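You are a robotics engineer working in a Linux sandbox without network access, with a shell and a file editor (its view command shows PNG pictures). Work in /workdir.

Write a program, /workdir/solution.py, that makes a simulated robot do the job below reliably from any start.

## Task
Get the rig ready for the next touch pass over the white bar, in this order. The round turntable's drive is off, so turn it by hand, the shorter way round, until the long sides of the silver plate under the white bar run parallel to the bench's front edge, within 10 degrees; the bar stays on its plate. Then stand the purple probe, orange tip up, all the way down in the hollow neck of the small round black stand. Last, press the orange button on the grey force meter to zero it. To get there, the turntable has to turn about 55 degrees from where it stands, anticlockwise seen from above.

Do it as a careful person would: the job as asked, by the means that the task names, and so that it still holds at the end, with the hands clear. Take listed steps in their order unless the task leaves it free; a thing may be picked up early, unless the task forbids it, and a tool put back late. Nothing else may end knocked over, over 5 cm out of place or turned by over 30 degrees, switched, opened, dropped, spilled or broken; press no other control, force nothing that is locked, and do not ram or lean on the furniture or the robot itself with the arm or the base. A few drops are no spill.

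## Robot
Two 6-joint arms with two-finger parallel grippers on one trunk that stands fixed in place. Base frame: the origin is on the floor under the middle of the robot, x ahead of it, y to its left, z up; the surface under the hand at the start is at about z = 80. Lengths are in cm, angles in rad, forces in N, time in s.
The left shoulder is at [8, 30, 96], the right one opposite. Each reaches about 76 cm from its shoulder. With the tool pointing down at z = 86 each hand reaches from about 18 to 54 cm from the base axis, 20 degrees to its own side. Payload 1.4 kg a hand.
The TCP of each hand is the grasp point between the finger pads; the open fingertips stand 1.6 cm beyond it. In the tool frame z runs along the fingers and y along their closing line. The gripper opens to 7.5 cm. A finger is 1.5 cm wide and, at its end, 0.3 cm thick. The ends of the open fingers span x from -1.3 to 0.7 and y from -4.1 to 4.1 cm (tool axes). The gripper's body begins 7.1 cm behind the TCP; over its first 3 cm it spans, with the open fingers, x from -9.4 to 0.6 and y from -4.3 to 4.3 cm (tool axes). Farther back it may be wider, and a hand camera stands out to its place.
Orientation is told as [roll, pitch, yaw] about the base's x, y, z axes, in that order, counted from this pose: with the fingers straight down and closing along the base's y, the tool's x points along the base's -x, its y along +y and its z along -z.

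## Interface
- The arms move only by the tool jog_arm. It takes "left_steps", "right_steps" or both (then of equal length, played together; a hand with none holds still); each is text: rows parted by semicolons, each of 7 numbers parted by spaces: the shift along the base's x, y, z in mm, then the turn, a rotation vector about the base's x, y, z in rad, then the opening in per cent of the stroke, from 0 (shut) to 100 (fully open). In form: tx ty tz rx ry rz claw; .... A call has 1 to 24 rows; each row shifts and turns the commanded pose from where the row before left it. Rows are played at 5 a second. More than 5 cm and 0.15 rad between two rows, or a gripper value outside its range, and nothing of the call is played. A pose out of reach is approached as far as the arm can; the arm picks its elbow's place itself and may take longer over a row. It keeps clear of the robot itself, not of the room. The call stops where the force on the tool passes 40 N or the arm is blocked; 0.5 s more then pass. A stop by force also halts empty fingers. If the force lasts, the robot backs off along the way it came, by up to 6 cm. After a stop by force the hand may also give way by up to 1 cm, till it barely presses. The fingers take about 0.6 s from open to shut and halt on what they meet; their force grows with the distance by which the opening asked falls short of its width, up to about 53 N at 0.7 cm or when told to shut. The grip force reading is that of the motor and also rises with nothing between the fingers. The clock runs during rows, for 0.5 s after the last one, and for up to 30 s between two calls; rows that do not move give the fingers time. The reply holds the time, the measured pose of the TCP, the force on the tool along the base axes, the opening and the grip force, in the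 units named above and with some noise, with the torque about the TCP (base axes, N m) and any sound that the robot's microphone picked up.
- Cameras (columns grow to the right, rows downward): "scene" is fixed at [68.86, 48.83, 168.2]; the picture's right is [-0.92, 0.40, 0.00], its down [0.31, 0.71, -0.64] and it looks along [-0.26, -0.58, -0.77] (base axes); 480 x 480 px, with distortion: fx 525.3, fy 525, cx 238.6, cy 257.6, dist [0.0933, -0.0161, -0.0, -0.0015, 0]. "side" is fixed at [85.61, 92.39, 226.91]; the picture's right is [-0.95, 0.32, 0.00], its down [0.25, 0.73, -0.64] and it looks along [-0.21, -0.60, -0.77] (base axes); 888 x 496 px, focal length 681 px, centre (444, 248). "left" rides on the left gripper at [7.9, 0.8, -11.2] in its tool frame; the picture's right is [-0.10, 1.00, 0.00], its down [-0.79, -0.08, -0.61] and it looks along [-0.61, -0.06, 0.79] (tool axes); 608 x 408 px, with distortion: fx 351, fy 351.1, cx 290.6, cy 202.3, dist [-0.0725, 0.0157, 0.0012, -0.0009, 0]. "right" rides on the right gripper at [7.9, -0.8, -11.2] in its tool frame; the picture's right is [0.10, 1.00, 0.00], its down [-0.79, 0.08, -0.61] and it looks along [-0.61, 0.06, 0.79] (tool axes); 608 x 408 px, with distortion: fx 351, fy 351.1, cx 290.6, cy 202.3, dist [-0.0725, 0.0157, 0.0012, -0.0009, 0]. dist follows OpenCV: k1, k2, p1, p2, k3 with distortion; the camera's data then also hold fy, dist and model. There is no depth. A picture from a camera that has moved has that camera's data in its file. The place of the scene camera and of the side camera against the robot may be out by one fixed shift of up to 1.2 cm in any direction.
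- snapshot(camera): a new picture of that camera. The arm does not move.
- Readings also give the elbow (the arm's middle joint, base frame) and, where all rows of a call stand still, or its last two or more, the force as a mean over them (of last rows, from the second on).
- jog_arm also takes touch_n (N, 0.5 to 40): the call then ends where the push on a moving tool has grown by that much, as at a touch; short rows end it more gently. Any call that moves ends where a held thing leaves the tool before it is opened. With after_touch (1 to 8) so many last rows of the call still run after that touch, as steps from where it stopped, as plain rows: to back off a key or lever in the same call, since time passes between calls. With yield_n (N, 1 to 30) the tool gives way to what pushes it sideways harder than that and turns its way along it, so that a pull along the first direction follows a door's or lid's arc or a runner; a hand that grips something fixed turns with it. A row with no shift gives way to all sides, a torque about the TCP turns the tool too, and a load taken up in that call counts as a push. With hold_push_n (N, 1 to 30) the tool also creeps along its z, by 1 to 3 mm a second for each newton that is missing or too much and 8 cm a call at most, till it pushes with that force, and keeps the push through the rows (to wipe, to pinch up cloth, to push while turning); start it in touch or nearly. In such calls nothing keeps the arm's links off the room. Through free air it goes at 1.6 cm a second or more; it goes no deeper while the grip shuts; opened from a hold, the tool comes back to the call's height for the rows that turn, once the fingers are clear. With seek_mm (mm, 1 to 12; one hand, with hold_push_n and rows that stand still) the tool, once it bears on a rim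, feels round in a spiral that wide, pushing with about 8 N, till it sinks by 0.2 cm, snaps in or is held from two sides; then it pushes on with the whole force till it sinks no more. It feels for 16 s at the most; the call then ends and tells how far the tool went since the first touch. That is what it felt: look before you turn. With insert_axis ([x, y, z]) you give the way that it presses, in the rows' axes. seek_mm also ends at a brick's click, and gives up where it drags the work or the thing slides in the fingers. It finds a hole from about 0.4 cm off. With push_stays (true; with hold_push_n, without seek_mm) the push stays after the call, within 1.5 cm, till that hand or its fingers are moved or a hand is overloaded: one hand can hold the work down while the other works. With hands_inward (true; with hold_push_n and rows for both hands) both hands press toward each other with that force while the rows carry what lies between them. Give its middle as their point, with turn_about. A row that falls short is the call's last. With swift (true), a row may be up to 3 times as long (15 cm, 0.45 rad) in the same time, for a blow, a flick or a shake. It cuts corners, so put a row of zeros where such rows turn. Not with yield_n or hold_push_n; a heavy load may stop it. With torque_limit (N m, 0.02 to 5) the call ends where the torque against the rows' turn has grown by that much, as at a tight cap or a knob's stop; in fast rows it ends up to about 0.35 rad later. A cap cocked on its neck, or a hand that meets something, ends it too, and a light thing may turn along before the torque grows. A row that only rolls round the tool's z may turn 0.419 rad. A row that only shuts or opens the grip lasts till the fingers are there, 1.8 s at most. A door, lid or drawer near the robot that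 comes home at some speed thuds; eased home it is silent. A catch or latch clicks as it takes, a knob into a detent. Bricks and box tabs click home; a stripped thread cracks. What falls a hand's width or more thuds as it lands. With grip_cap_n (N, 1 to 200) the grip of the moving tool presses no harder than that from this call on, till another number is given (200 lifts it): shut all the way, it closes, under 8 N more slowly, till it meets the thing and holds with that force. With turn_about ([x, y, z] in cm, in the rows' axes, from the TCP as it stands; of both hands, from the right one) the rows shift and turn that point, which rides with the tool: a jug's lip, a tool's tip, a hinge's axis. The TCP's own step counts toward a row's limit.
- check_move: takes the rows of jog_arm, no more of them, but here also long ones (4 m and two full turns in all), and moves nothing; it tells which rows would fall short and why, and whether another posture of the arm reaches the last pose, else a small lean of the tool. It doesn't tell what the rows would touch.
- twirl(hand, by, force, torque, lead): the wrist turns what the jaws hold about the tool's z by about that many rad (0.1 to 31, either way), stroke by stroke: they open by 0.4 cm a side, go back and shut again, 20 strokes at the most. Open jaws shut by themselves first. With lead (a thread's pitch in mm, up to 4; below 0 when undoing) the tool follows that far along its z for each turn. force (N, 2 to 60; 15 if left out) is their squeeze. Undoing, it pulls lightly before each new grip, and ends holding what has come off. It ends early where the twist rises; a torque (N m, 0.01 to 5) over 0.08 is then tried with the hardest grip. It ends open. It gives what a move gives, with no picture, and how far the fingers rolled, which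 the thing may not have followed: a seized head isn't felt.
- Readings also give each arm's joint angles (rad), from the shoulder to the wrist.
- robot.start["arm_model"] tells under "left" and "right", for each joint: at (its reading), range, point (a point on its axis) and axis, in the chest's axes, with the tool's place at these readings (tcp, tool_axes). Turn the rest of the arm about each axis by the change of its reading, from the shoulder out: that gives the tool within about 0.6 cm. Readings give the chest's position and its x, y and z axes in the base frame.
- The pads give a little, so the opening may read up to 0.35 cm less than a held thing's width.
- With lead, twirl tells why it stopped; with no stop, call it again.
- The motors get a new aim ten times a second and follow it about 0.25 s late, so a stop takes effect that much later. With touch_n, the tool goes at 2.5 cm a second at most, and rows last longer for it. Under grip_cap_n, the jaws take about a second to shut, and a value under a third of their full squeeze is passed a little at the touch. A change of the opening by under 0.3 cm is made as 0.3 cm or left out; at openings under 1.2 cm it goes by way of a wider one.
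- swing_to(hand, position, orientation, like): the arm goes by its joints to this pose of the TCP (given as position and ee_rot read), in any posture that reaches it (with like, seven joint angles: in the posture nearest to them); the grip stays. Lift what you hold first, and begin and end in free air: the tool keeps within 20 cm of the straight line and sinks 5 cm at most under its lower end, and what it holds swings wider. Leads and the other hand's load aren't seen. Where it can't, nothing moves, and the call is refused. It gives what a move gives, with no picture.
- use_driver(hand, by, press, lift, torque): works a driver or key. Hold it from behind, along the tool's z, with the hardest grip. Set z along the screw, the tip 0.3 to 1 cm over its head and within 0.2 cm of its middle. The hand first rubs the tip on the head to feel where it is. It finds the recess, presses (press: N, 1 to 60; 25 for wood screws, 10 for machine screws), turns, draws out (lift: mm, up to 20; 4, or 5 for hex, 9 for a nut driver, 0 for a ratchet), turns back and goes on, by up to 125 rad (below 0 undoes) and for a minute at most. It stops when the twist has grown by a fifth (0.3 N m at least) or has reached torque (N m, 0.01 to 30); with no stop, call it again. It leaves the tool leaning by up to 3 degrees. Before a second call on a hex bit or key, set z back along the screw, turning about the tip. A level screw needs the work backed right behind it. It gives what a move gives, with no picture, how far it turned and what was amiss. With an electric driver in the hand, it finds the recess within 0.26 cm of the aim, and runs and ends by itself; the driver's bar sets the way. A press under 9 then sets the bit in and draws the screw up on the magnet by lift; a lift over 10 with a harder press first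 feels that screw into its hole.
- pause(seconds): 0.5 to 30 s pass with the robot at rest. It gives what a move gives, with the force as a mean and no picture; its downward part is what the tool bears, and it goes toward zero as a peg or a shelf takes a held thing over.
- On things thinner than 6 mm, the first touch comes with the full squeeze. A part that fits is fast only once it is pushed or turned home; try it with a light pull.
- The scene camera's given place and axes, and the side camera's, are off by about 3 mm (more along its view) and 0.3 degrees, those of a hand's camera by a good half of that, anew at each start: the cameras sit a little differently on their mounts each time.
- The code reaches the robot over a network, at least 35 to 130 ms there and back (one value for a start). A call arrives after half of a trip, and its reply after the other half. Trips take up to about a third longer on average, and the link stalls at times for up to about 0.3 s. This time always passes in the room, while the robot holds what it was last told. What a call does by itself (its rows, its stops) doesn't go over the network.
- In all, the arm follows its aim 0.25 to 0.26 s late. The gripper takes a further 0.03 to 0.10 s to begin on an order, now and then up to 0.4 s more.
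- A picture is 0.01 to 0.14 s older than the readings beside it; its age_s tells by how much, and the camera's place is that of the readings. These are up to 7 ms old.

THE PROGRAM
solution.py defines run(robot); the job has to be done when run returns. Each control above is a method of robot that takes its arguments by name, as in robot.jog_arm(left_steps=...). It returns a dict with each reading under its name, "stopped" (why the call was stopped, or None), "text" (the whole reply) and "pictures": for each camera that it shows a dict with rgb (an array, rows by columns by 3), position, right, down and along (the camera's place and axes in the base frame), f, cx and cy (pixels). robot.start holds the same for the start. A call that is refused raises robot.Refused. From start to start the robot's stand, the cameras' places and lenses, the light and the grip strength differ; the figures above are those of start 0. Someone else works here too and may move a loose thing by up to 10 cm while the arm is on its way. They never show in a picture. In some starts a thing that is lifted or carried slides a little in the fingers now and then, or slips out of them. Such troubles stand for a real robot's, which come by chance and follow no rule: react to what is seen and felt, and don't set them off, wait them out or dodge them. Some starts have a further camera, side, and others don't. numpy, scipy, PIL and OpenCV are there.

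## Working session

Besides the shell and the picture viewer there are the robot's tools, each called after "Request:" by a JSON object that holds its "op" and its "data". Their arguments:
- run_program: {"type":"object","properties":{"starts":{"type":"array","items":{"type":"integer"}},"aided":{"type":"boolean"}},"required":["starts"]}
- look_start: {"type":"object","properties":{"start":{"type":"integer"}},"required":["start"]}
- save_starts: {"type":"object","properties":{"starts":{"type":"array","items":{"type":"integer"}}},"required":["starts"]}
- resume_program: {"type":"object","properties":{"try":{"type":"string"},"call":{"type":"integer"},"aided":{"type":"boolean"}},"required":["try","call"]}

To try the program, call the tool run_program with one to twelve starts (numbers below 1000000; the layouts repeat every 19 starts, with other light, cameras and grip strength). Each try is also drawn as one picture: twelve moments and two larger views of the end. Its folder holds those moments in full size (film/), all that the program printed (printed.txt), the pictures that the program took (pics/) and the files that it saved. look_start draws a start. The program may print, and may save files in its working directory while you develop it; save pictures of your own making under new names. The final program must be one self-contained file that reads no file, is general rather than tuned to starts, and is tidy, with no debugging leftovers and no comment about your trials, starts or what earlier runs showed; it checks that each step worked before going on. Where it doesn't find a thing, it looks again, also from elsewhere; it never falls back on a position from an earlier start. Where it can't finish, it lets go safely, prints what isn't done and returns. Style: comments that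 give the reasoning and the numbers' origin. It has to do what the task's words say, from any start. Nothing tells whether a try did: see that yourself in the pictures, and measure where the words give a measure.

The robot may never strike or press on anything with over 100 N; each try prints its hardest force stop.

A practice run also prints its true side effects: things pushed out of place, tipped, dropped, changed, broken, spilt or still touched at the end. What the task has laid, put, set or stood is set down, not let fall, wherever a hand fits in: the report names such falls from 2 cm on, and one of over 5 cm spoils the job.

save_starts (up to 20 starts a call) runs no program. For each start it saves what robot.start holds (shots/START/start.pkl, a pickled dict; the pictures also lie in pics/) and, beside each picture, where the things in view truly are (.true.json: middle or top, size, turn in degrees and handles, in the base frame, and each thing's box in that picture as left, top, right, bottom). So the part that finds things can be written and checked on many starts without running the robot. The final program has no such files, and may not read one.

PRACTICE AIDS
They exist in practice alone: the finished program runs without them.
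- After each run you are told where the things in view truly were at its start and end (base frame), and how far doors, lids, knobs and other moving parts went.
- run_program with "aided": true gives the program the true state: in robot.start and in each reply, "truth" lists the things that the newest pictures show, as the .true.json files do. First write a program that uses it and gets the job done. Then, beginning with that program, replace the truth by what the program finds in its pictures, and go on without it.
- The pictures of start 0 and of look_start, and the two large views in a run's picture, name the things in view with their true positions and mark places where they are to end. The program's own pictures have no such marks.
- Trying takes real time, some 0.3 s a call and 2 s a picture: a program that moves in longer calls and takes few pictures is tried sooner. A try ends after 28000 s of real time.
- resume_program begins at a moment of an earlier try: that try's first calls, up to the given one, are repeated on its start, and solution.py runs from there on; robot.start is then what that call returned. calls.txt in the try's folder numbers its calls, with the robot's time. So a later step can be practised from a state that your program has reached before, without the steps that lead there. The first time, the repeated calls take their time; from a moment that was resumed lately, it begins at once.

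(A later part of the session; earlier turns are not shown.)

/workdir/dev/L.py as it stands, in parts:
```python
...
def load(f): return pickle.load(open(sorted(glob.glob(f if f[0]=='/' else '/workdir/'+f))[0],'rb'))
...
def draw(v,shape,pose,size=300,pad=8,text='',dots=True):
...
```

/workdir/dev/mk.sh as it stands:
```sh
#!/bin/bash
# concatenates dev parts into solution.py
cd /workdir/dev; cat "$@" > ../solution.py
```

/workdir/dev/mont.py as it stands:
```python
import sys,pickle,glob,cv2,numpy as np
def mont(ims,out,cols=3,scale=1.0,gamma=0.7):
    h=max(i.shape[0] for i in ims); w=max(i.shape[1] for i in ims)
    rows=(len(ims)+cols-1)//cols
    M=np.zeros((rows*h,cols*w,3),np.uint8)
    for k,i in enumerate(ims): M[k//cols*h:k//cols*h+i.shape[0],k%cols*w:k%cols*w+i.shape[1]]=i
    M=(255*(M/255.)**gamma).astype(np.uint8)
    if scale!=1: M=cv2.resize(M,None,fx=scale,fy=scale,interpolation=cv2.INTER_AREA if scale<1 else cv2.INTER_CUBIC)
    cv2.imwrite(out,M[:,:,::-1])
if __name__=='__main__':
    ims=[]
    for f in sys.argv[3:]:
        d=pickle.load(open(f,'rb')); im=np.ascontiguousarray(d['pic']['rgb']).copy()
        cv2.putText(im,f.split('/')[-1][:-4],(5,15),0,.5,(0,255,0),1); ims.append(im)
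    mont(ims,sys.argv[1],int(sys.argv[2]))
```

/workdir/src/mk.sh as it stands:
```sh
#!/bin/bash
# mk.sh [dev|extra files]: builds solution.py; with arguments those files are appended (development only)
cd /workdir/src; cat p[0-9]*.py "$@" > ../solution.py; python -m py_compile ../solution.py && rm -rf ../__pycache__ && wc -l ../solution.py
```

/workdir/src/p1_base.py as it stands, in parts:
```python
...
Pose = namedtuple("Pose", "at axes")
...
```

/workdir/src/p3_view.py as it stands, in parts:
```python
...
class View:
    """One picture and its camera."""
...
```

```bash
cd /workdir; cut -c1-190 runs/012_start0/log.txt | sed -e 's/ stand \[50.0, -10.0\]//' | head -150
```

```text
    find_table 000_scene: [79.68 -0.73 91.19] z[-0.  0.  1.] x35.3 [54/61 41/59 35/67] 1.6s
    find_front_edge 000_scene: 1.562069680534925 [] 0.8s
  1 t4 r park.swing             n6  d[ -5.77 -13.25   9.56] -> [34.37, -43.03, 97.9] F[3.0, -1.0, 0.2] w7.50 ang 35.0 butt [50.  10.  80.8] tilt 90 dir 180
  2 t8 l travel.swing           n12 d[ 23.56 -24.32  11.79] -> [63.24, 6.27, 100.62] F[5.1, -2.0, 2.2] w7.50 ang 35.0 butt [50.  10.  80.8] tilt 90 dir 180
  3 t9 l drag_disc.grip         n4  d[0. 0. 0.] -> [63.26, 6.23, 100.62] F[-1.2, 0.5, 0.2] w0.00 ang 35.0 butt [50.  10.  80.8] tilt 90 dir 180
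    find_table_near 004_left: [80.47 -0.77 93.79] z[-0.05  0.05  1.  ] x36.9 [62/67 30/64 27/75] 0.3s
  5 t11 l travel.swing           n4  d[10.77 -0.36  0.63] -> [74.07, 5.65, 100.53] F[-1.5, 1.3, -1.2] w0.00 ang 35.0
  6 t12 l drag_disc.settle       n2  d[-0.04  0.22 -3.28] -> [74.26, 5.62, 96.77] F[12.3, -4.7, 1.7] w0.00 ang 35.0
  7 t13 l drag_disc.lower        n1  d[-0.23  0.25 -0.7 ] -> [73.89, 5.91, 95.76] F[16.6, -5.8, 0.1] w0.00 ang 35.0
  8 t13 l drag_disc.lower        n1  d[ 0.14 -0.04 -0.7 ] -> [73.91, 5.91, 95.54] F[-5.0, 1.5, -0.1] w0.00 ang 35.0
  9 t14 l drag_disc.lower        n1  d[ 0.12 -0.04 -0.7 ] -> [74.11, 5.85, 95.88] F[-3.2, 1.1, 0.5] w0.00 ang 35.0
 10 t15 l drag_disc.lower        n1  d[-0.08  0.02 -0.7 ] -> [74.09, 5.87, 95.09] F[5.9, -2.9, 1.1] w0.00 ang 35.0
 11 t16 l drag_disc.lower        n1  d[-0.06 -0.   -0.7 ] -> [74.15, 5.85, 94.82] F[3.4, -0.7, 1.7] w0.00 ang 35.0
 12 t16 l drag_disc.lower        n1  d[-0.12  0.02 -0.7 ] -> [74.1, 5.9, 94.07] F[7.2, -4.0, 1.8] w0.00 ang 34.7
 13 t17 l drag_disc.lower        n1  d[-0.07 -0.03 -0.7 ] -> [74.23, 5.87, 93.99] F[3.4, -2.2, 1.9] w0.00 ang 33.7
 14 t18 l drag_disc.lower        n1  d[-0.2 -0.  -0.7] -> [74.32, 5.85, 93.99] F[7.6, -3.3, 2.4] w0.00 ang 32.7
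 15 t19 l drag_disc.lower        n1  d[-0.29  0.02 -0.7 ] -> [74.24, 5.82, 93.94] F[8.4, -3.9, 2.1] w0.00 ang 32.6
 16 t20 l drag_disc.lower        n1  d[-0.21  0.05 -0.7 ] -> [74.19, 5.91, 93.83] F[-1.6, -0.6, 2.8] w0.00 ang 32.6
 17 t22 l turn_table.drag_disc   n10 d[-2.97 -6.56  0.13] -> [71.34, 0.63, 93.95] F[-8.7, 5.6, 2.3] w0.00 ang 56.5
    find_table_again 018_scene: [79.72 -0.73 91.15] z[-0.  0.  1.] x56.5 [55/61 29/69 20/62] 0.5s
 19 t24 l turn_table.drag_disc   n5  d[ 0.86 -0.03  4.06] -> [71.23, -0.06, 95.61] F[-11.7, 5.4, -1.8] w0.00 ang 57.5
 20 t26 l turn_table.drag_disc   n4  d[-2.76  1.18  6.  ] -> [68.69, 0.87, 100.49] F[10.2, -4.6, 1.9] w0.00 ang 57.5
    find_table_again 021_scene: [79.73 -0.75 91.12] z[-0.  0.  1.] x57.5 [56/61 29/69 25/63] 0.4s
 22 t27 l travel.swing           n3  d[-5.12  5.12 -0.25] -> [63.35, 5.58, 99.96] F[11.9, -6.1, 2.8] w0.00 ang 57.5 butt [50.  10.  80.8] tilt 90 dir 180
 23 t29 l drag_disc.grip         n4  d[0. 0. 0.] -> [63.37, 5.59, 99.89] F[6.7, -3.5, 3.1] w0.00 ang 57.5 butt [50.  10.  80.8] tilt 90 dir 180
    find_table_near 024_left: [80.52 -0.4  93.86] z[-0.05  0.05  1.  ] x59.5 [59/66 35/80 23/66] 0.3s
 25 t30 l travel.swing           n4  d[ 9.62 -0.62  1.56] -> [72.52, 5.06, 103.57] F[-7.5, 2.4, -0.4] w0.00 ang 57.5
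 26 t32 l drag_disc.settle       n4  d[ 0.47 -0.09 -6.12] -> [73.17, 4.95, 94.93] F[14.6, -6.4, 0.1] w0.00 ang 57.4
 27 t33 l drag_disc.settle       n2  d[-0.18  0.02  2.52] -> [73.1, 4.93, 97.44] F[-9.3, 3.2, -2.9] w0.00 ang 57.4
 28 t34 l drag_disc.lower        n1  d[-0.11  0.04 -0.7 ] -> [72.93, 5.0, 96.68] F[3.6, -1.1, -0.4] w0.00 ang 57.4
 29 t34 l drag_disc.lower        n1  d[ 0.06 -0.03 -0.7 ] -> [73.12, 4.96, 96.79] F[11.1, -4.4, 1.1] w0.00 ang 57.4
 30 t35 l drag_disc.lower        n1  d[-0.13  0.01 -0.7 ] -> [72.85, 5.07, 94.94] F[9.0, -3.0, 0.5] w0.00 ang 57.4
 31 t36 l drag_disc.lower        n1  d[ 0.14 -0.1  -0.7 ] -> [72.94, 4.98, 95.14] F[0.5, 1.0, -0.4] w0.00 ang 57.4
 32 t37 l drag_disc.lower        n1  d[ 0.05 -0.01 -0.7 ] -> [73.14, 4.98, 95.0] F[-3.6, 0.4, 0.4] w0.00 ang 57.4
 33 t37 l drag_disc.lower        n1  d[-0.15 -0.01 -0.7 ] -> [73.13, 4.88, 94.24] F[14.6, -4.9, 0.7] w0.00 ang 57.2
 34 t38 l drag_disc.lower        n1  d[-0.14  0.09 -0.7 ] -> [73.17, 4.89, 94.11] F[8.4, -3.4, 2.8] w0.00 ang 57.0
 35 t39 l drag_disc.lower        n1  d[-0.18  0.08 -0.7 ] -> [73.09, 4.92, 94.09] F[10.2, -3.7, 1.7] w0.00 ang 57.0
 36 t40 l drag_disc.lower        n1  d[-0.1   0.05 -0.7 ] -> [73.11, 4.91, 93.97] F[-2.3, 0.4, 1.3] w0.00 ang 56.8
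 37 t40 l drag_disc.lower        n1  d[-0.12  0.06 -0.7 ] -> [73.19, 4.91, 93.95] F[1.6, -0.1, 1.8] w0.00 ang 56.5
 38 t41 l drag_disc.lower        n1  d[-0.2   0.06 -0.7 ] -> [73.14, 4.94, 93.94] F[6.4, -2.1, 3.2] w0.00 ang 56.5
 39 t42 l drag_disc.lower        n1  d[-0.15  0.03 -0.7 ] -> [73.14, 4.91, 93.83] F[-0.9, -0.6, 3.6] w0.00 ang 56.1
 40 t44 l turn_table.drag_disc   n6  d[-1.76 -3.96  0.17] -> [71.61, 2.45, 93.94] F[-9.8, 5.4, 1.8] w0.00 ang 66.5
    find_table_again 041_scene: [79.73 -0.76 91.08] z[-0. -0.  1.] x66.5 [60/64 24/67 17/69] 0.4s
 42 t45 l turn_table.drag_disc   n4  d[-0.23 -3.14 -0.03] -> [71.28, -1.03, 93.96] F[-14.1, 7.7, 1.5] w0.00 ang 85.7
    find_table_again 043_scene: [79.77 -0.81 90.98] z[-0. -0.  1.] x84.9 [59/69 26/62 25/67] 0.4s
 44 t46 l turn_table.drag_disc   n1  d[ 0.25 -0.62  0.01] -> [71.54, -1.85, 94.0] F[-12.7, 7.4, 0.7] w0.00 ang 90.8
    find_table_again 045_scene: [79.77 -0.83 90.91] z[-0. -0.  1.] x90.6 [54/68 28/67 26/61] 0.3s
 46 t48 l turn_table.drag_disc   n6  d[ 0.9  -0.34  5.29] -> [72.14, -2.24, 99.02] F[-25.8, 12.6, 2.3] w0.00 ang 90.3
 47 t50 l turn_table.drag_disc   n4  d[-2.76  1.17  6.  ] -> [68.04, -0.95, 97.9] F[14.1, -6.7, 3.1] w0.00 ang 90.4
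    find_table_again 048_scene: [79.73 -0.79 90.99] z[-0. -0.  1.] x90.0 [54/68 29/67 25/62] 0.3s
    find_stand 048_scene: None [40/72 33/72 32/72] 1.6s
    find_stand 049_side: None [29/72 28/72 27/72] 2.4s
 50 t59 l park.swing             n20 d[-34.04  43.95   0.1 ] -> [34.16, 42.72, 99.02] F[6.2, 2.1, 2.4] w0.00 ang 90.4 butt [50.  10.  80.8] tilt 90 dir 180
    find_stand 051_scene: [ 49.39 -10.92  80.04] z[ 0. -0.  1.] x0.0 [66/72 32/72 30/72] 1.4s
    find_lying_probe 051_scene: [48.98  9.34 80.59] z[-1.   -0.02 -0.  ] x-177.8 [38/66] 0.1s
 52 t65 r travel.swing           n20 d[-1.02 52.   -9.31] -> [32.84, 8.75, 89.07] F[-3.2, -8.9, -1.9] w7.50 ang 90.4 butt [50.  10.  80.8] tilt 90 dir 180
 53 t67 r pick_up.grip           n4  d[0. 0. 0.] -> [32.95, 8.92, 89.13] F[-1.0, -3.5, 0.4] w4.00 ang 90.4 butt [50.  10.  80.8] tilt 90 dir 180
    find_lying_probe 054_right: [49.85 11.09 81.82] z[-1.   -0.01 -0.01] x179.3 [58/66] 0.1s
 55 t68 r pick_up.settle         n5  d[ 6.57  2.03 -4.22] -> [39.39, 11.01, 84.91] F[-6.1, -9.3, 0.8] w4.00 ang 90.4 butt [50.  10.  80.8] tilt 90 dir 180
    find_lying_probe 056_right: [49.86 10.83 81.77] z[-1.   -0.01 -0.01] x177.4 [52/66] 0.1s
 57 t69 r pick_up.settle         n2  d[ 2.77 -0.25 -0.87] -> [42.2, 10.74, 84.15] F[-1.1, 1.6, -0.4] w4.00 ang 90.4 butt [50.  10.  80.8] tilt 90 dir 180
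 58 t70 r pick_up.lower          n1  d[-0.04  0.02 -0.5 ] -> [42.23, 10.87, 83.76] F[-3.1, -4.9, 0.7] w4.00 ang 90.4 butt [50.  10.  80.8] tilt 90 dir 180
 59 t71 r pick_up.lower          n1  d[-0.07 -0.11 -0.5 ] -> [42.27, 11.02, 83.51] F[3.1, 6.0, 1.6] w4.00 ang 90.4 butt [50.  10.  80.8] tilt 90 dir 180
 60 t72 r pick_up.lower          n1  d[-0.11 -0.26 -0.5 ] -> [42.1, 10.63, 82.62] F[4.2, 7.4, 0.2] w4.00 ang 90.4 butt [50.  10.  80.8] tilt 90 dir 180
 61 t72 r pick_up.lower          n1  d[ 0.06  0.13 -0.5 ] -> [42.17, 10.71, 82.41] F[-3.0, -3.7, 1.4] w4.00 ang 90.4 butt [50.  10.  80.8] tilt 90 dir 180
 62 t73 r pick_up.lower          n1  d[-0.01  0.05 -0.37] -> [42.11, 10.79, 82.39] F[-3.9, -4.2, 3.2] w3.98 ang 90.4 butt [50.  10.  80.8] tilt 90 dir 180
 63 t74 r stand_probe.pick_up    n1  d[-0.02 -0.01  0.32] -> [42.2, 10.71, 82.45] F[-4.3, -4.8, 1.0] w4.00 ang 90.4 butt [50.  10.  80.8] tilt 90 dir 180
 64 t75 r pick_up.grip           n4  d[0. 0. 0.] -> [42.28, 10.89, 82.44] F[-0.5, 0.0, 1.9] w1.46 ang 90.4 butt [50.  10.2 80.8] tilt 90 dir 180
 65 t77 r stand_probe.pick_up    n6  d[0. 0. 8.] -> [41.88, 10.3, 88.11] F[-2.0, -4.2, -3.9] w1.46 ang 90.4 butt [49.59  9.6  86.  ] tilt 88 dir 180
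    find_held_probe 066_right: [-2.47 -0.03  7.31] z[ 0.49  0.   -0.87] x0.1 [36/66 32/66 32/66] 0.4s
 67 t82 r travel.swing           n20 d[  1.53 -26.69   9.01] -> [43.61, -16.16, 98.73] F[1.0, 1.0, 2.3] w1.46 ang 90.4 butt [ 43.8  -18.64  91.62] tilt 26 dir 90
    find_held_probe 068_right: [-5.45  0.06  5.13] z[ 0.81 -0.   -0.59] x0.3 [42/66 36/66 30/66] 0.2s
    find_stand 068_right: [50.15 -9.91 80.04] z[-0.02  0.01  1.  ] x0.0 [122/147 62/216 56/216] 0.5s
 69 t85 r insert.settle          n5  d[ 6.18  5.44 -2.76] -> [49.58, -10.92, 95.56] F[-7.2, -0.5, -1.0] w1.46 ang 90.4 butt [ 49.7 -10.7  88.2] tilt 2 dir 27
 70 t85 r insert.settle          n1  d[0.21 0.2  0.41] -> [49.96, -10.68, 96.0] F[-6.3, 0.4, -0.3] w1.46 ang 90.4 butt [ 50.2 -10.3  88.6] tilt 1 dir 0
    find_held_probe 071_right: [-5.47  0.06  5.06] z[ 0.81 -0.   -0.58] x0.3 [38/66 38/66 33/66] 0.3s
    find_mouth 071_right: [50.12 -9.48 79.91] z[-0.02  0.01  1.  ] x0.0 [47/79 27/92 14/101] 0.1s
 72 t87 r insert.settle          n2  d[-0.18  0.37 -2.  ] -> [49.98, -10.23, 94.37] F[-3.5, 1.0, 1.5] w1.46 ang 90.4 butt [ 50.2 -10.   87. ] tilt 1 dir 45
 73 t88 r insert.settle          n1  d[-0.2  -0.08 -0.37] -> [49.72, -10.23, 93.83] F[2.7, -0.9, 0.7] w1.46 ang 90.4 butt [ 50.  -10.   86.4] tilt 1 dir 45
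    find_held_probe 074_right: [-5.51  0.07  5.08] z[ 0.81 -0.   -0.58] x0.3 [41/66 41/66 34/66] 0.3s
    find_mouth 074_right: [50.07 -9.45 79.81] z[-0.02  0.01  1.  ] x0.0 [57/89 24/69 23/68] 0.1s
 75 t89 r insert.lower           n1  d[-0.04 -0.06 -0.3 ] -> [49.68, -10.29, 93.62] F[0.7, 0.3, 0.7] w1.46 ang 90.4 butt [ 49.8 -10.   86.2] tilt 1 dir 27
 76 t90 r insert.lower           n1  d[ 0.01 -0.   -0.3 ] -> [49.72, -10.31, 93.37] F[-0.8, -0.5, 0.6] w1.46 ang 90.4 butt [ 50. -10.  86.] tilt 1 dir 45
 77 t90 r insert.lower           n1  d[-0.03  0.02 -0.3 ] -> [49.74, -10.29, 93.1] F[5.0, 0.8, -0.1] w1.46 ang 90.4 butt [ 50.  -10.   85.7] tilt 1 dir 45
 78 t91 r insert.lower           n1  d[-0.04 -0.   -0.3 ] -> [49.7, -10.29, 92.88] F[-0.5, 0.6, 1.1] w1.46 ang 90.4 butt [ 49.9 -10.   85.5] tilt 1 dir 45
 79 t92 r insert.lower           n1  d[ 0.01 -0.   -0.3 ] -> [49.73, -10.34, 92.45] F[-5.0, 0.3, 0.6] w1.46 ang 90.4 butt [ 49.9 -10.   85.1] tilt 1 dir 45
 80 t92 r insert.lower           n1  d[-0.01  0.04 -0.3 ] -> [49.71, -10.25, 92.21] F[0.4, 0.3, 0.9] w1.46 ang 90.4 butt [ 50.1 -10.   84.8] tilt 1 dir 90
 81 t93 r insert.lower           n1  d[ 0.01 -0.05 -0.3 ] -> [49.7, -10.28, 91.91] F[0.5, 0.6, 0.3] w1.46 ang 90.4 butt [ 49.9 -10.   84.5] tilt 1 dir 45
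 82 t94 r insert.lower           n1  d[ 0.03 -0.02 -0.27] -> [49.69, -10.3, 91.6] F[-2.6, 0.5, 2.1] w1.46 ang 90.4 butt [ 49.9 -10.   84.2] tilt 1 dir 45
 83 t95 r insert.lower           n1  d[ 0.06 -0.   -0.7 ] -> [49.77, -10.26, 90.91] F[3.7, -0.1, -0.2] w1.46 ang 90.4 butt [ 50.  -10.   83.5] tilt 1 dir 45
 84 t95 r insert.lower           n1  d[-0.01 -0.05 -0.7 ] -> [49.82, -10.33, 90.17] F[-0.4, 1.4, 0.5] w1.46 ang 90.4 butt [ 49.9 -10.   82.8] tilt 1 dir 27
 85 t96 r insert.lower           n1  d[-0.04  0.02 -0.7 ] -> [49.77, -10.37, 89.5] F[1.1, 0.3, 0.8] w1.46 ang 90.4 butt [ 50.  -10.   82.1] tilt 1 dir 45
 86 t97 r insert.lower           n1  d[ 0.03  0.05 -0.7 ] -> [49.82, -10.26, 88.83] F[-2.8, -0.9, 2.2] w1.46 ang 90.4 butt [ 49.9 -10.   81.5] tilt 1 dir 27
 87 t98 r insert.lower           n1  d[-0.01 -0.06 -0.7 ] -> [49.8, -10.3, 88.19] F[-0.5, 0.1, 1.0] w1.46 ang 90.4 butt [ 50.  -10.   80.8] tilt 1 dir 45
 88 t98 r insert.lower           n1  d[ 0.03 -0.03 -0.7 ] -> [49.83, -10.29, 88.13] F[-6.9, 0.1, 5.1] w1.46 ang 90.4 butt [50.1 -9.7 80.8] tilt 1 dir -45
 89 t99 r insert.lower           n1  d[ 0.   -0.04 -0.7 ] -> [49.84, -10.3, 88.09] F[-1.3, -1.3, 4.7] w1.46 ang 90.4 butt [50.1 -9.7 80.8] tilt 2 dir -63 stand [50.0, -9.9]
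 90 t100 r stand_probe.insert     n1  d[0.01 0.04 0.91] -> [49.84, -10.28, 88.16] F[-0.6, 0.4, 1.5] w1.46 ang 90.4 butt [50.1 -9.7 80.8] tilt 2 dir -63 stand [50.0, -9.9]
 91 t101 r insert.grip            n4  d[0. 0. 0.] -> [49.85, -10.29, 88.07] F[-0.7, 0.2, 1.7] w4.46 ang 90.4 butt [50.1 -9.8 80.8] tilt 0 dir 0 stand [50.0, -9.9]
 92 t103 r stand_probe.insert     n4  d[ 0.  -5.5  1.5] -> [49.53, -15.61, 89.37] F[-9.5, 3.1, 1.4] w4.46 ang 90.4 butt [50.1 -9.8 80.8] tilt 0 dir 0 stand [50.0, -9.9]
 93 t104 r stand_probe.insert     n2  d[0. 0. 3.] -> [49.4, -15.63, 91.15] F[0.8, 0.3, -2.4] w4.46 ang 90.4 butt [50.1 -9.8 80.8] tilt 0 dir 0 stand [50.0, -9.9]
    find_standing_probe 094_right: [49.89 -9.67 80.64] z[-0.03  0.01  1.  ] x-0.0 [24/59 9/37] 0.1s
    find_button 095_scene: [ 67.03 -32.59  85.52] z[ 0. -0.  1.] x0.0 [30/30] 0.0s
 96 t109 r travel.swing           n23 d[  7.78 -16.54   1.62] -> [57.66, -32.08, 94.46] F[0.3, -0.7, 2.1] w4.46 ang 90.4 butt [50.1 -9.8 80.8] tilt 0 dir 0 stand [50.0, -9.9]
 97 t111 r zero_meter.grip        n4  d[0. 0. 0.] -> [57.6, -32.11, 94.12] F[0.3, 0.2, 1.4] w0.00 ang 90.4 butt [50.1 -9.8 80.8] tilt 0 dir 0 stand [50.0, -9.9]
    find_button_near 098_right: [ 66.7  -31.55  86.52] z[-0.06  0.04  1.  ] x0.1 [30/30] 0.0s
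 99 t112 r zero_meter.settle      n4  d[ 5.46  0.72 -4.17] -> [62.86, -31.67, 89.89] F[-8.6, -1.6, -0.8] w0.00 ang 90.4 butt [50.1 -9.8 80.8] tilt 0 dir 0 stand [50.0, -9.9]
    find_button_near 100_right: [ 66.48 -31.09  86.4 ] z[-0.08  0.02  1.  ] x0.1 [29/30] 0.0s
101 t113 r zero_meter.settle      n2  d[ 2.95  0.61 -0.4 ] -> [65.86, -31.03, 89.5] F[-9.5, -0.3, -0.7] w0.00 ang 90.4 butt [50.1 -9.8 80.8] tilt 0 dir 0 stand [50.0, -9.9]
102 t114 r zero_meter.lower       n1  d[-0.05 -0.03 -0.5 ] -> [65.96, -31.0, 89.39] F[-1.7, -1.1, 1.9] w0.00 ang 90.4 butt [50.1 -9.8 80.8] tilt 0 dir 0 stand [50.0, -9.9]
103 t115 r zero_meter.lower       n1  d[-0.15 -0.06 -0.5 ] -> [65.78, -31.05, 88.82] F[3.8, -0.4, 2.1] w0.00 ang 90.4 butt [50.1 -9.8 80.8] tilt 0 dir 0 stand [50.0, -9.9]
104 t115 r zero_meter.lower       n1  d[ 0.03 -0.01 -0.5 ] -> [65.88, -31.08, 88.54] F[0.0, -1.0, 2.1] w0.00 ang 90.4 butt [50.1 -9.8 80.8] tilt 0 dir 0 stand [50.0, -9.9]
105 t116 r zero_meter.lower       n1  d[-0.07  0.02 -0.5 ] -> [65.76, -31.05, 87.98] F[0.8, -0.5, 2.4] w0.00 ang 90.4 butt [50.1 -9.8 80.8] tilt 0 dir 0 stand [50.0, -9.9]
106 t117 r zero_meter.lower       n1  d[ 0.05 -0.01 -0.5 ] -> [65.83, -31.04, 87.49] F[0.1, 0.7, 2.2] w0.00 ang 90.4 butt [50.1 -9.8 80.8] tilt 0 dir 0 stand [50.0, -9.9]
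107 t118 r zero_meter.lower       n1  d[-0.02 -0.02 -0.5 ] -> [65.87, -31.02, 87.21] F[-0.2, -0.5, 4.1] w0.00 ang 90.4 butt [50.1 -9.8 80.8] tilt 0 dir 0 stand [50.0, -9.9] BTN 0.15
108 t118 r zero_meter.lower       n1  d[-0.06 -0.04 -0.5 ] -> [65.88, -31.02, 86.96] F[2.3, -1.2, 4.4] w0.00 ang 90.4 butt [50.1 -9.8 80.8] tilt 0 dir 0 stand [50.0, -9.9] BTN 0.40 HEARD cli
109 t119 r run.zero_meter         n1  d[ 0.   0.  -0.8] -> [65.89, -31.15, 86.89] F[3.1, -0.5, 6.9] w0.00 ang 90.4 butt [50.1 -9.8 80.8] tilt 0 dir 0 stand [50.0, -9.9] BTN 0.40
110 t120 r run.zero_meter         n3  d[0.13 0.08 2.77] -> [65.55, -31.02, 87.32] F[-4.3, -0.7, -1.5] w0.00 ang 90.4 butt [50.1 -9.8 80.8] tilt 0 dir 0 stand [50.0, -9.9]
111 t122 r run.zero_meter         n4  d[0. 0. 6.] -> [65.59, -31.07, 92.38] F[-0.7, -0.3, -2.2] w0.00 ang 90.4 butt [50.1 -9.8 80.8] tilt 0 dir 0 stand [50.0, -9.9]
112 t124 r park.swing             n11 d[-31.59 -11.93   5.62] -> [34.32, -43.04, 99.14] F[6.8, -1.8, 3.0] w0.00 ang 90.4 butt [50.1 -9.8 80.8] tilt 0 dir 0
```

View /workdir/runs/012_start0/film.png

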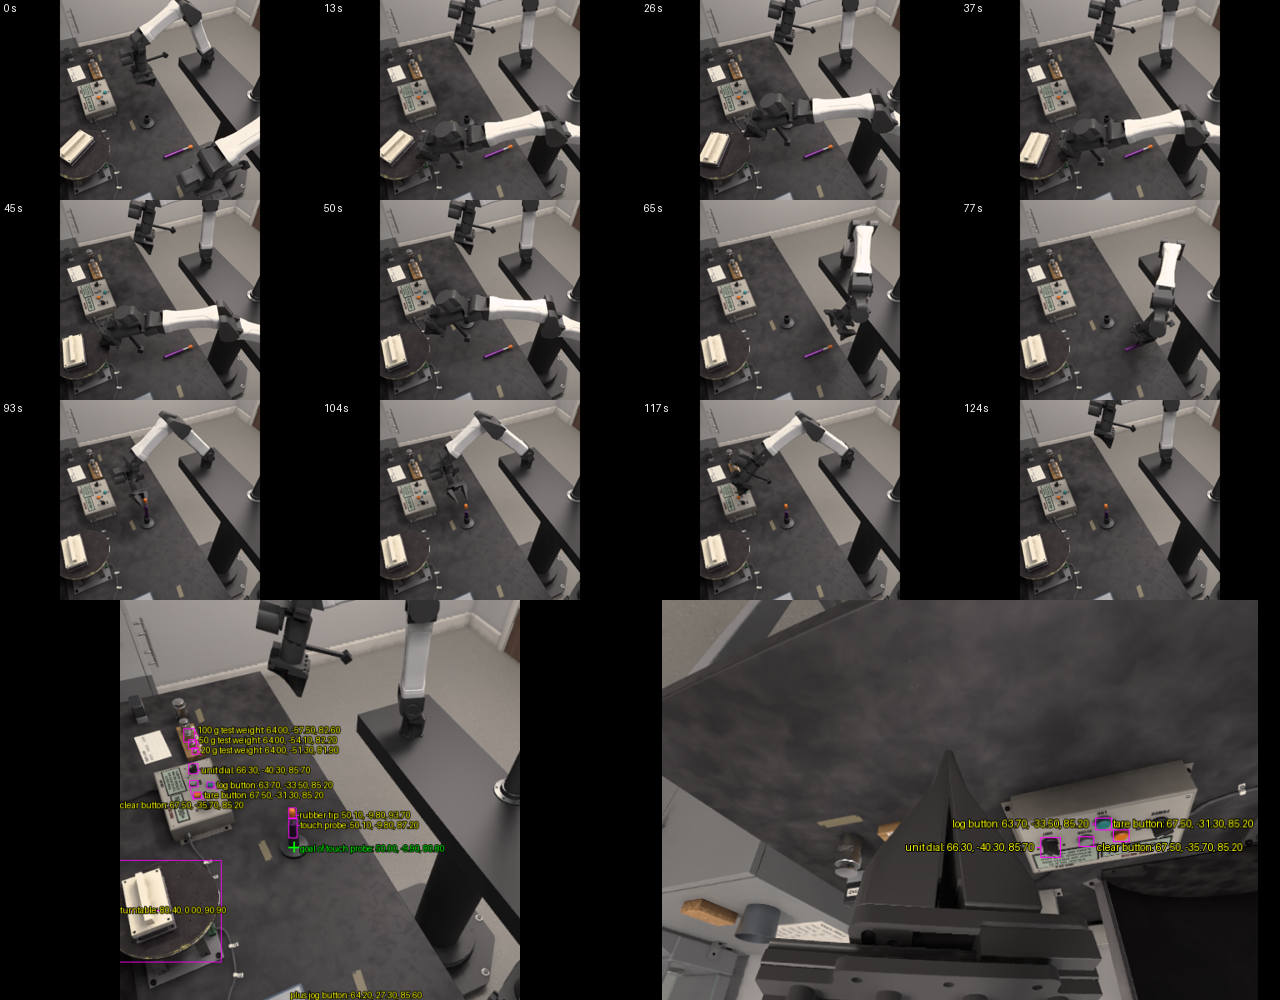

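```bash
cd /workdir/dev && cat >> L.py <<'E'
def runfits(run,name=None):
    d=sorted(glob.glob('/workdir/runs/%s*'%run))[0]
    for f in load(d+'/fits.pkl'):
        if name and not any(f['name']=='find_'+n for n in name.split(',')): continue
        s=load(d+'/s%s.pkl'%f['tag']); v=View(s['pic'],s['cam'] in('left','right'))
        v.clear=np.unpackbits(f['clear'])[:v.clear.size].reshape(v.clear.shape); v.read=s['read']; v.tag=d.split('/')[-1]+' '+f['tag']
        f['args']=[Pose(*a) for a in f['args']]
        yield v,f
E
cat > show.py <<'E'
from L import *
size=int(sys.argv[3]) if len(sys.argv)>3 else 400
ims=[draw(v,globals()[f['best'][0]],Pose(*f['best'][1]),size,text=v.tag+' %d/%d'%f['best'][2][:2]) for r in sys.argv[1].split(',') for v,f in runfits(r,sys.argv[2]) if f['best']]
mont(ims,'/workdir/v/a.png',min(len(ims),1600//size),gamma=.7)
E
python show.py 012 held_probe,standing_probe,lying_probe,mouth,button_near
```

```text
(no output)
```

View /workdir/v/a.png

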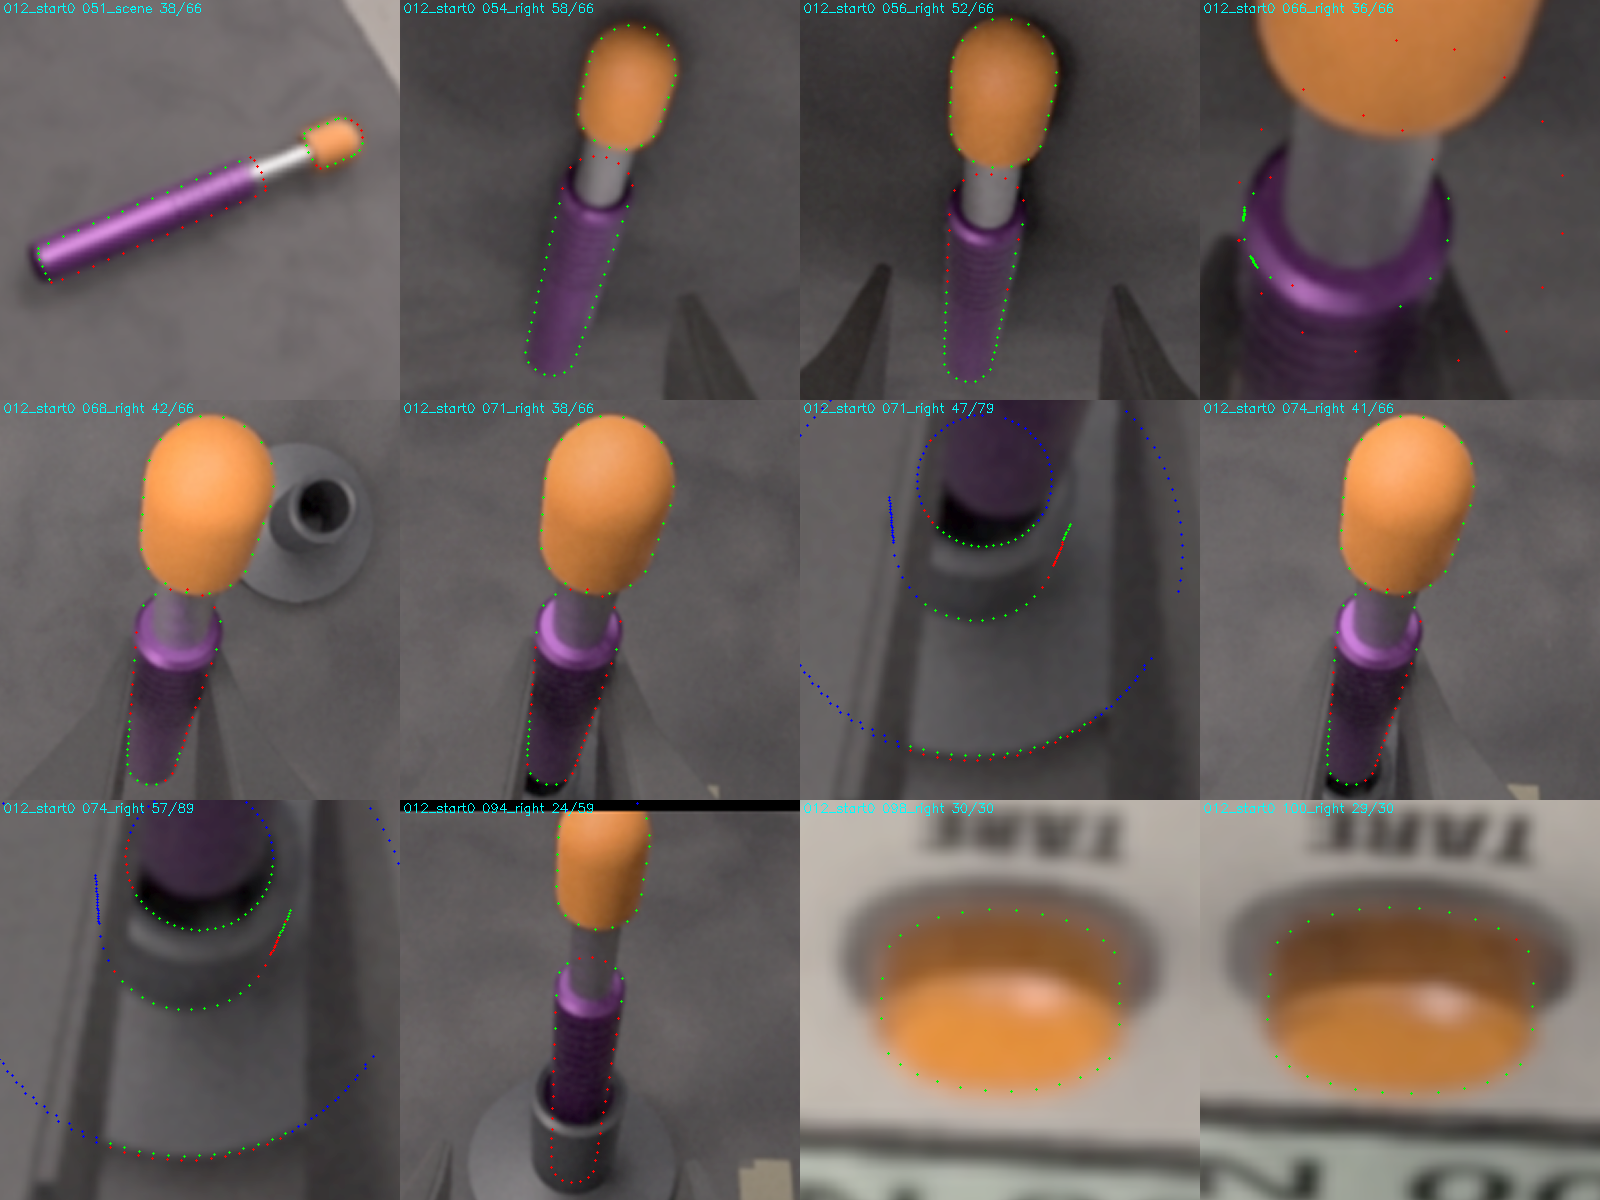

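```bash
cd /workdir; ls; ls src dev runs; wc -l src/*; cat src/mk.sh
```

```text
dev
kin0.py
pics
runs
shots
solution.py
src
start0
summ.py
v
dev:
L.py
base.py
cam.py
e1.py
e2.py
e3.py
e4.py
e5.py
fit.py
lib0.py
mk.sh
mont.py
show.py
t1.py
t2.py
t3.py
t4.py
t5.py
t6.py
u1.py
u2.py
u3.py
u4.py
u5.py

runs:
002_start0
003_start0
004_start0
005_start0
006_start0
007_start0
008_start0
009_start0
010_start0
011_start4
012_start0

src:
harness.py
mk.sh
p1_base.py
p2_shapes.py
p3_view.py
p4_find.py
p5_arm.py
p6_room.py
p7_turn.py
p8_probe.py
p9_run.py
   49 src/harness.py
    3 src/mk.sh
   96 src/p1_base.py
  136 src/p2_shapes.py
  147 src/p3_view.py
  139 src/p4_find.py
  157 src/p5_arm.py
  160 src/p6_room.py
   95 src/p7_turn.py
  224 src/p8_probe.py
   65 src/p9_run.py
 1271 total
#!/bin/bash
# mk.sh [dev|extra files]: builds solution.py; with arguments those files are appended (development only)
cd /workdir/src; cat p[0-9]*.py "$@" > ../solution.py; python -m py_compile ../solution.py && rm -rf ../__pycache__ && wc -l ../solution.py
```

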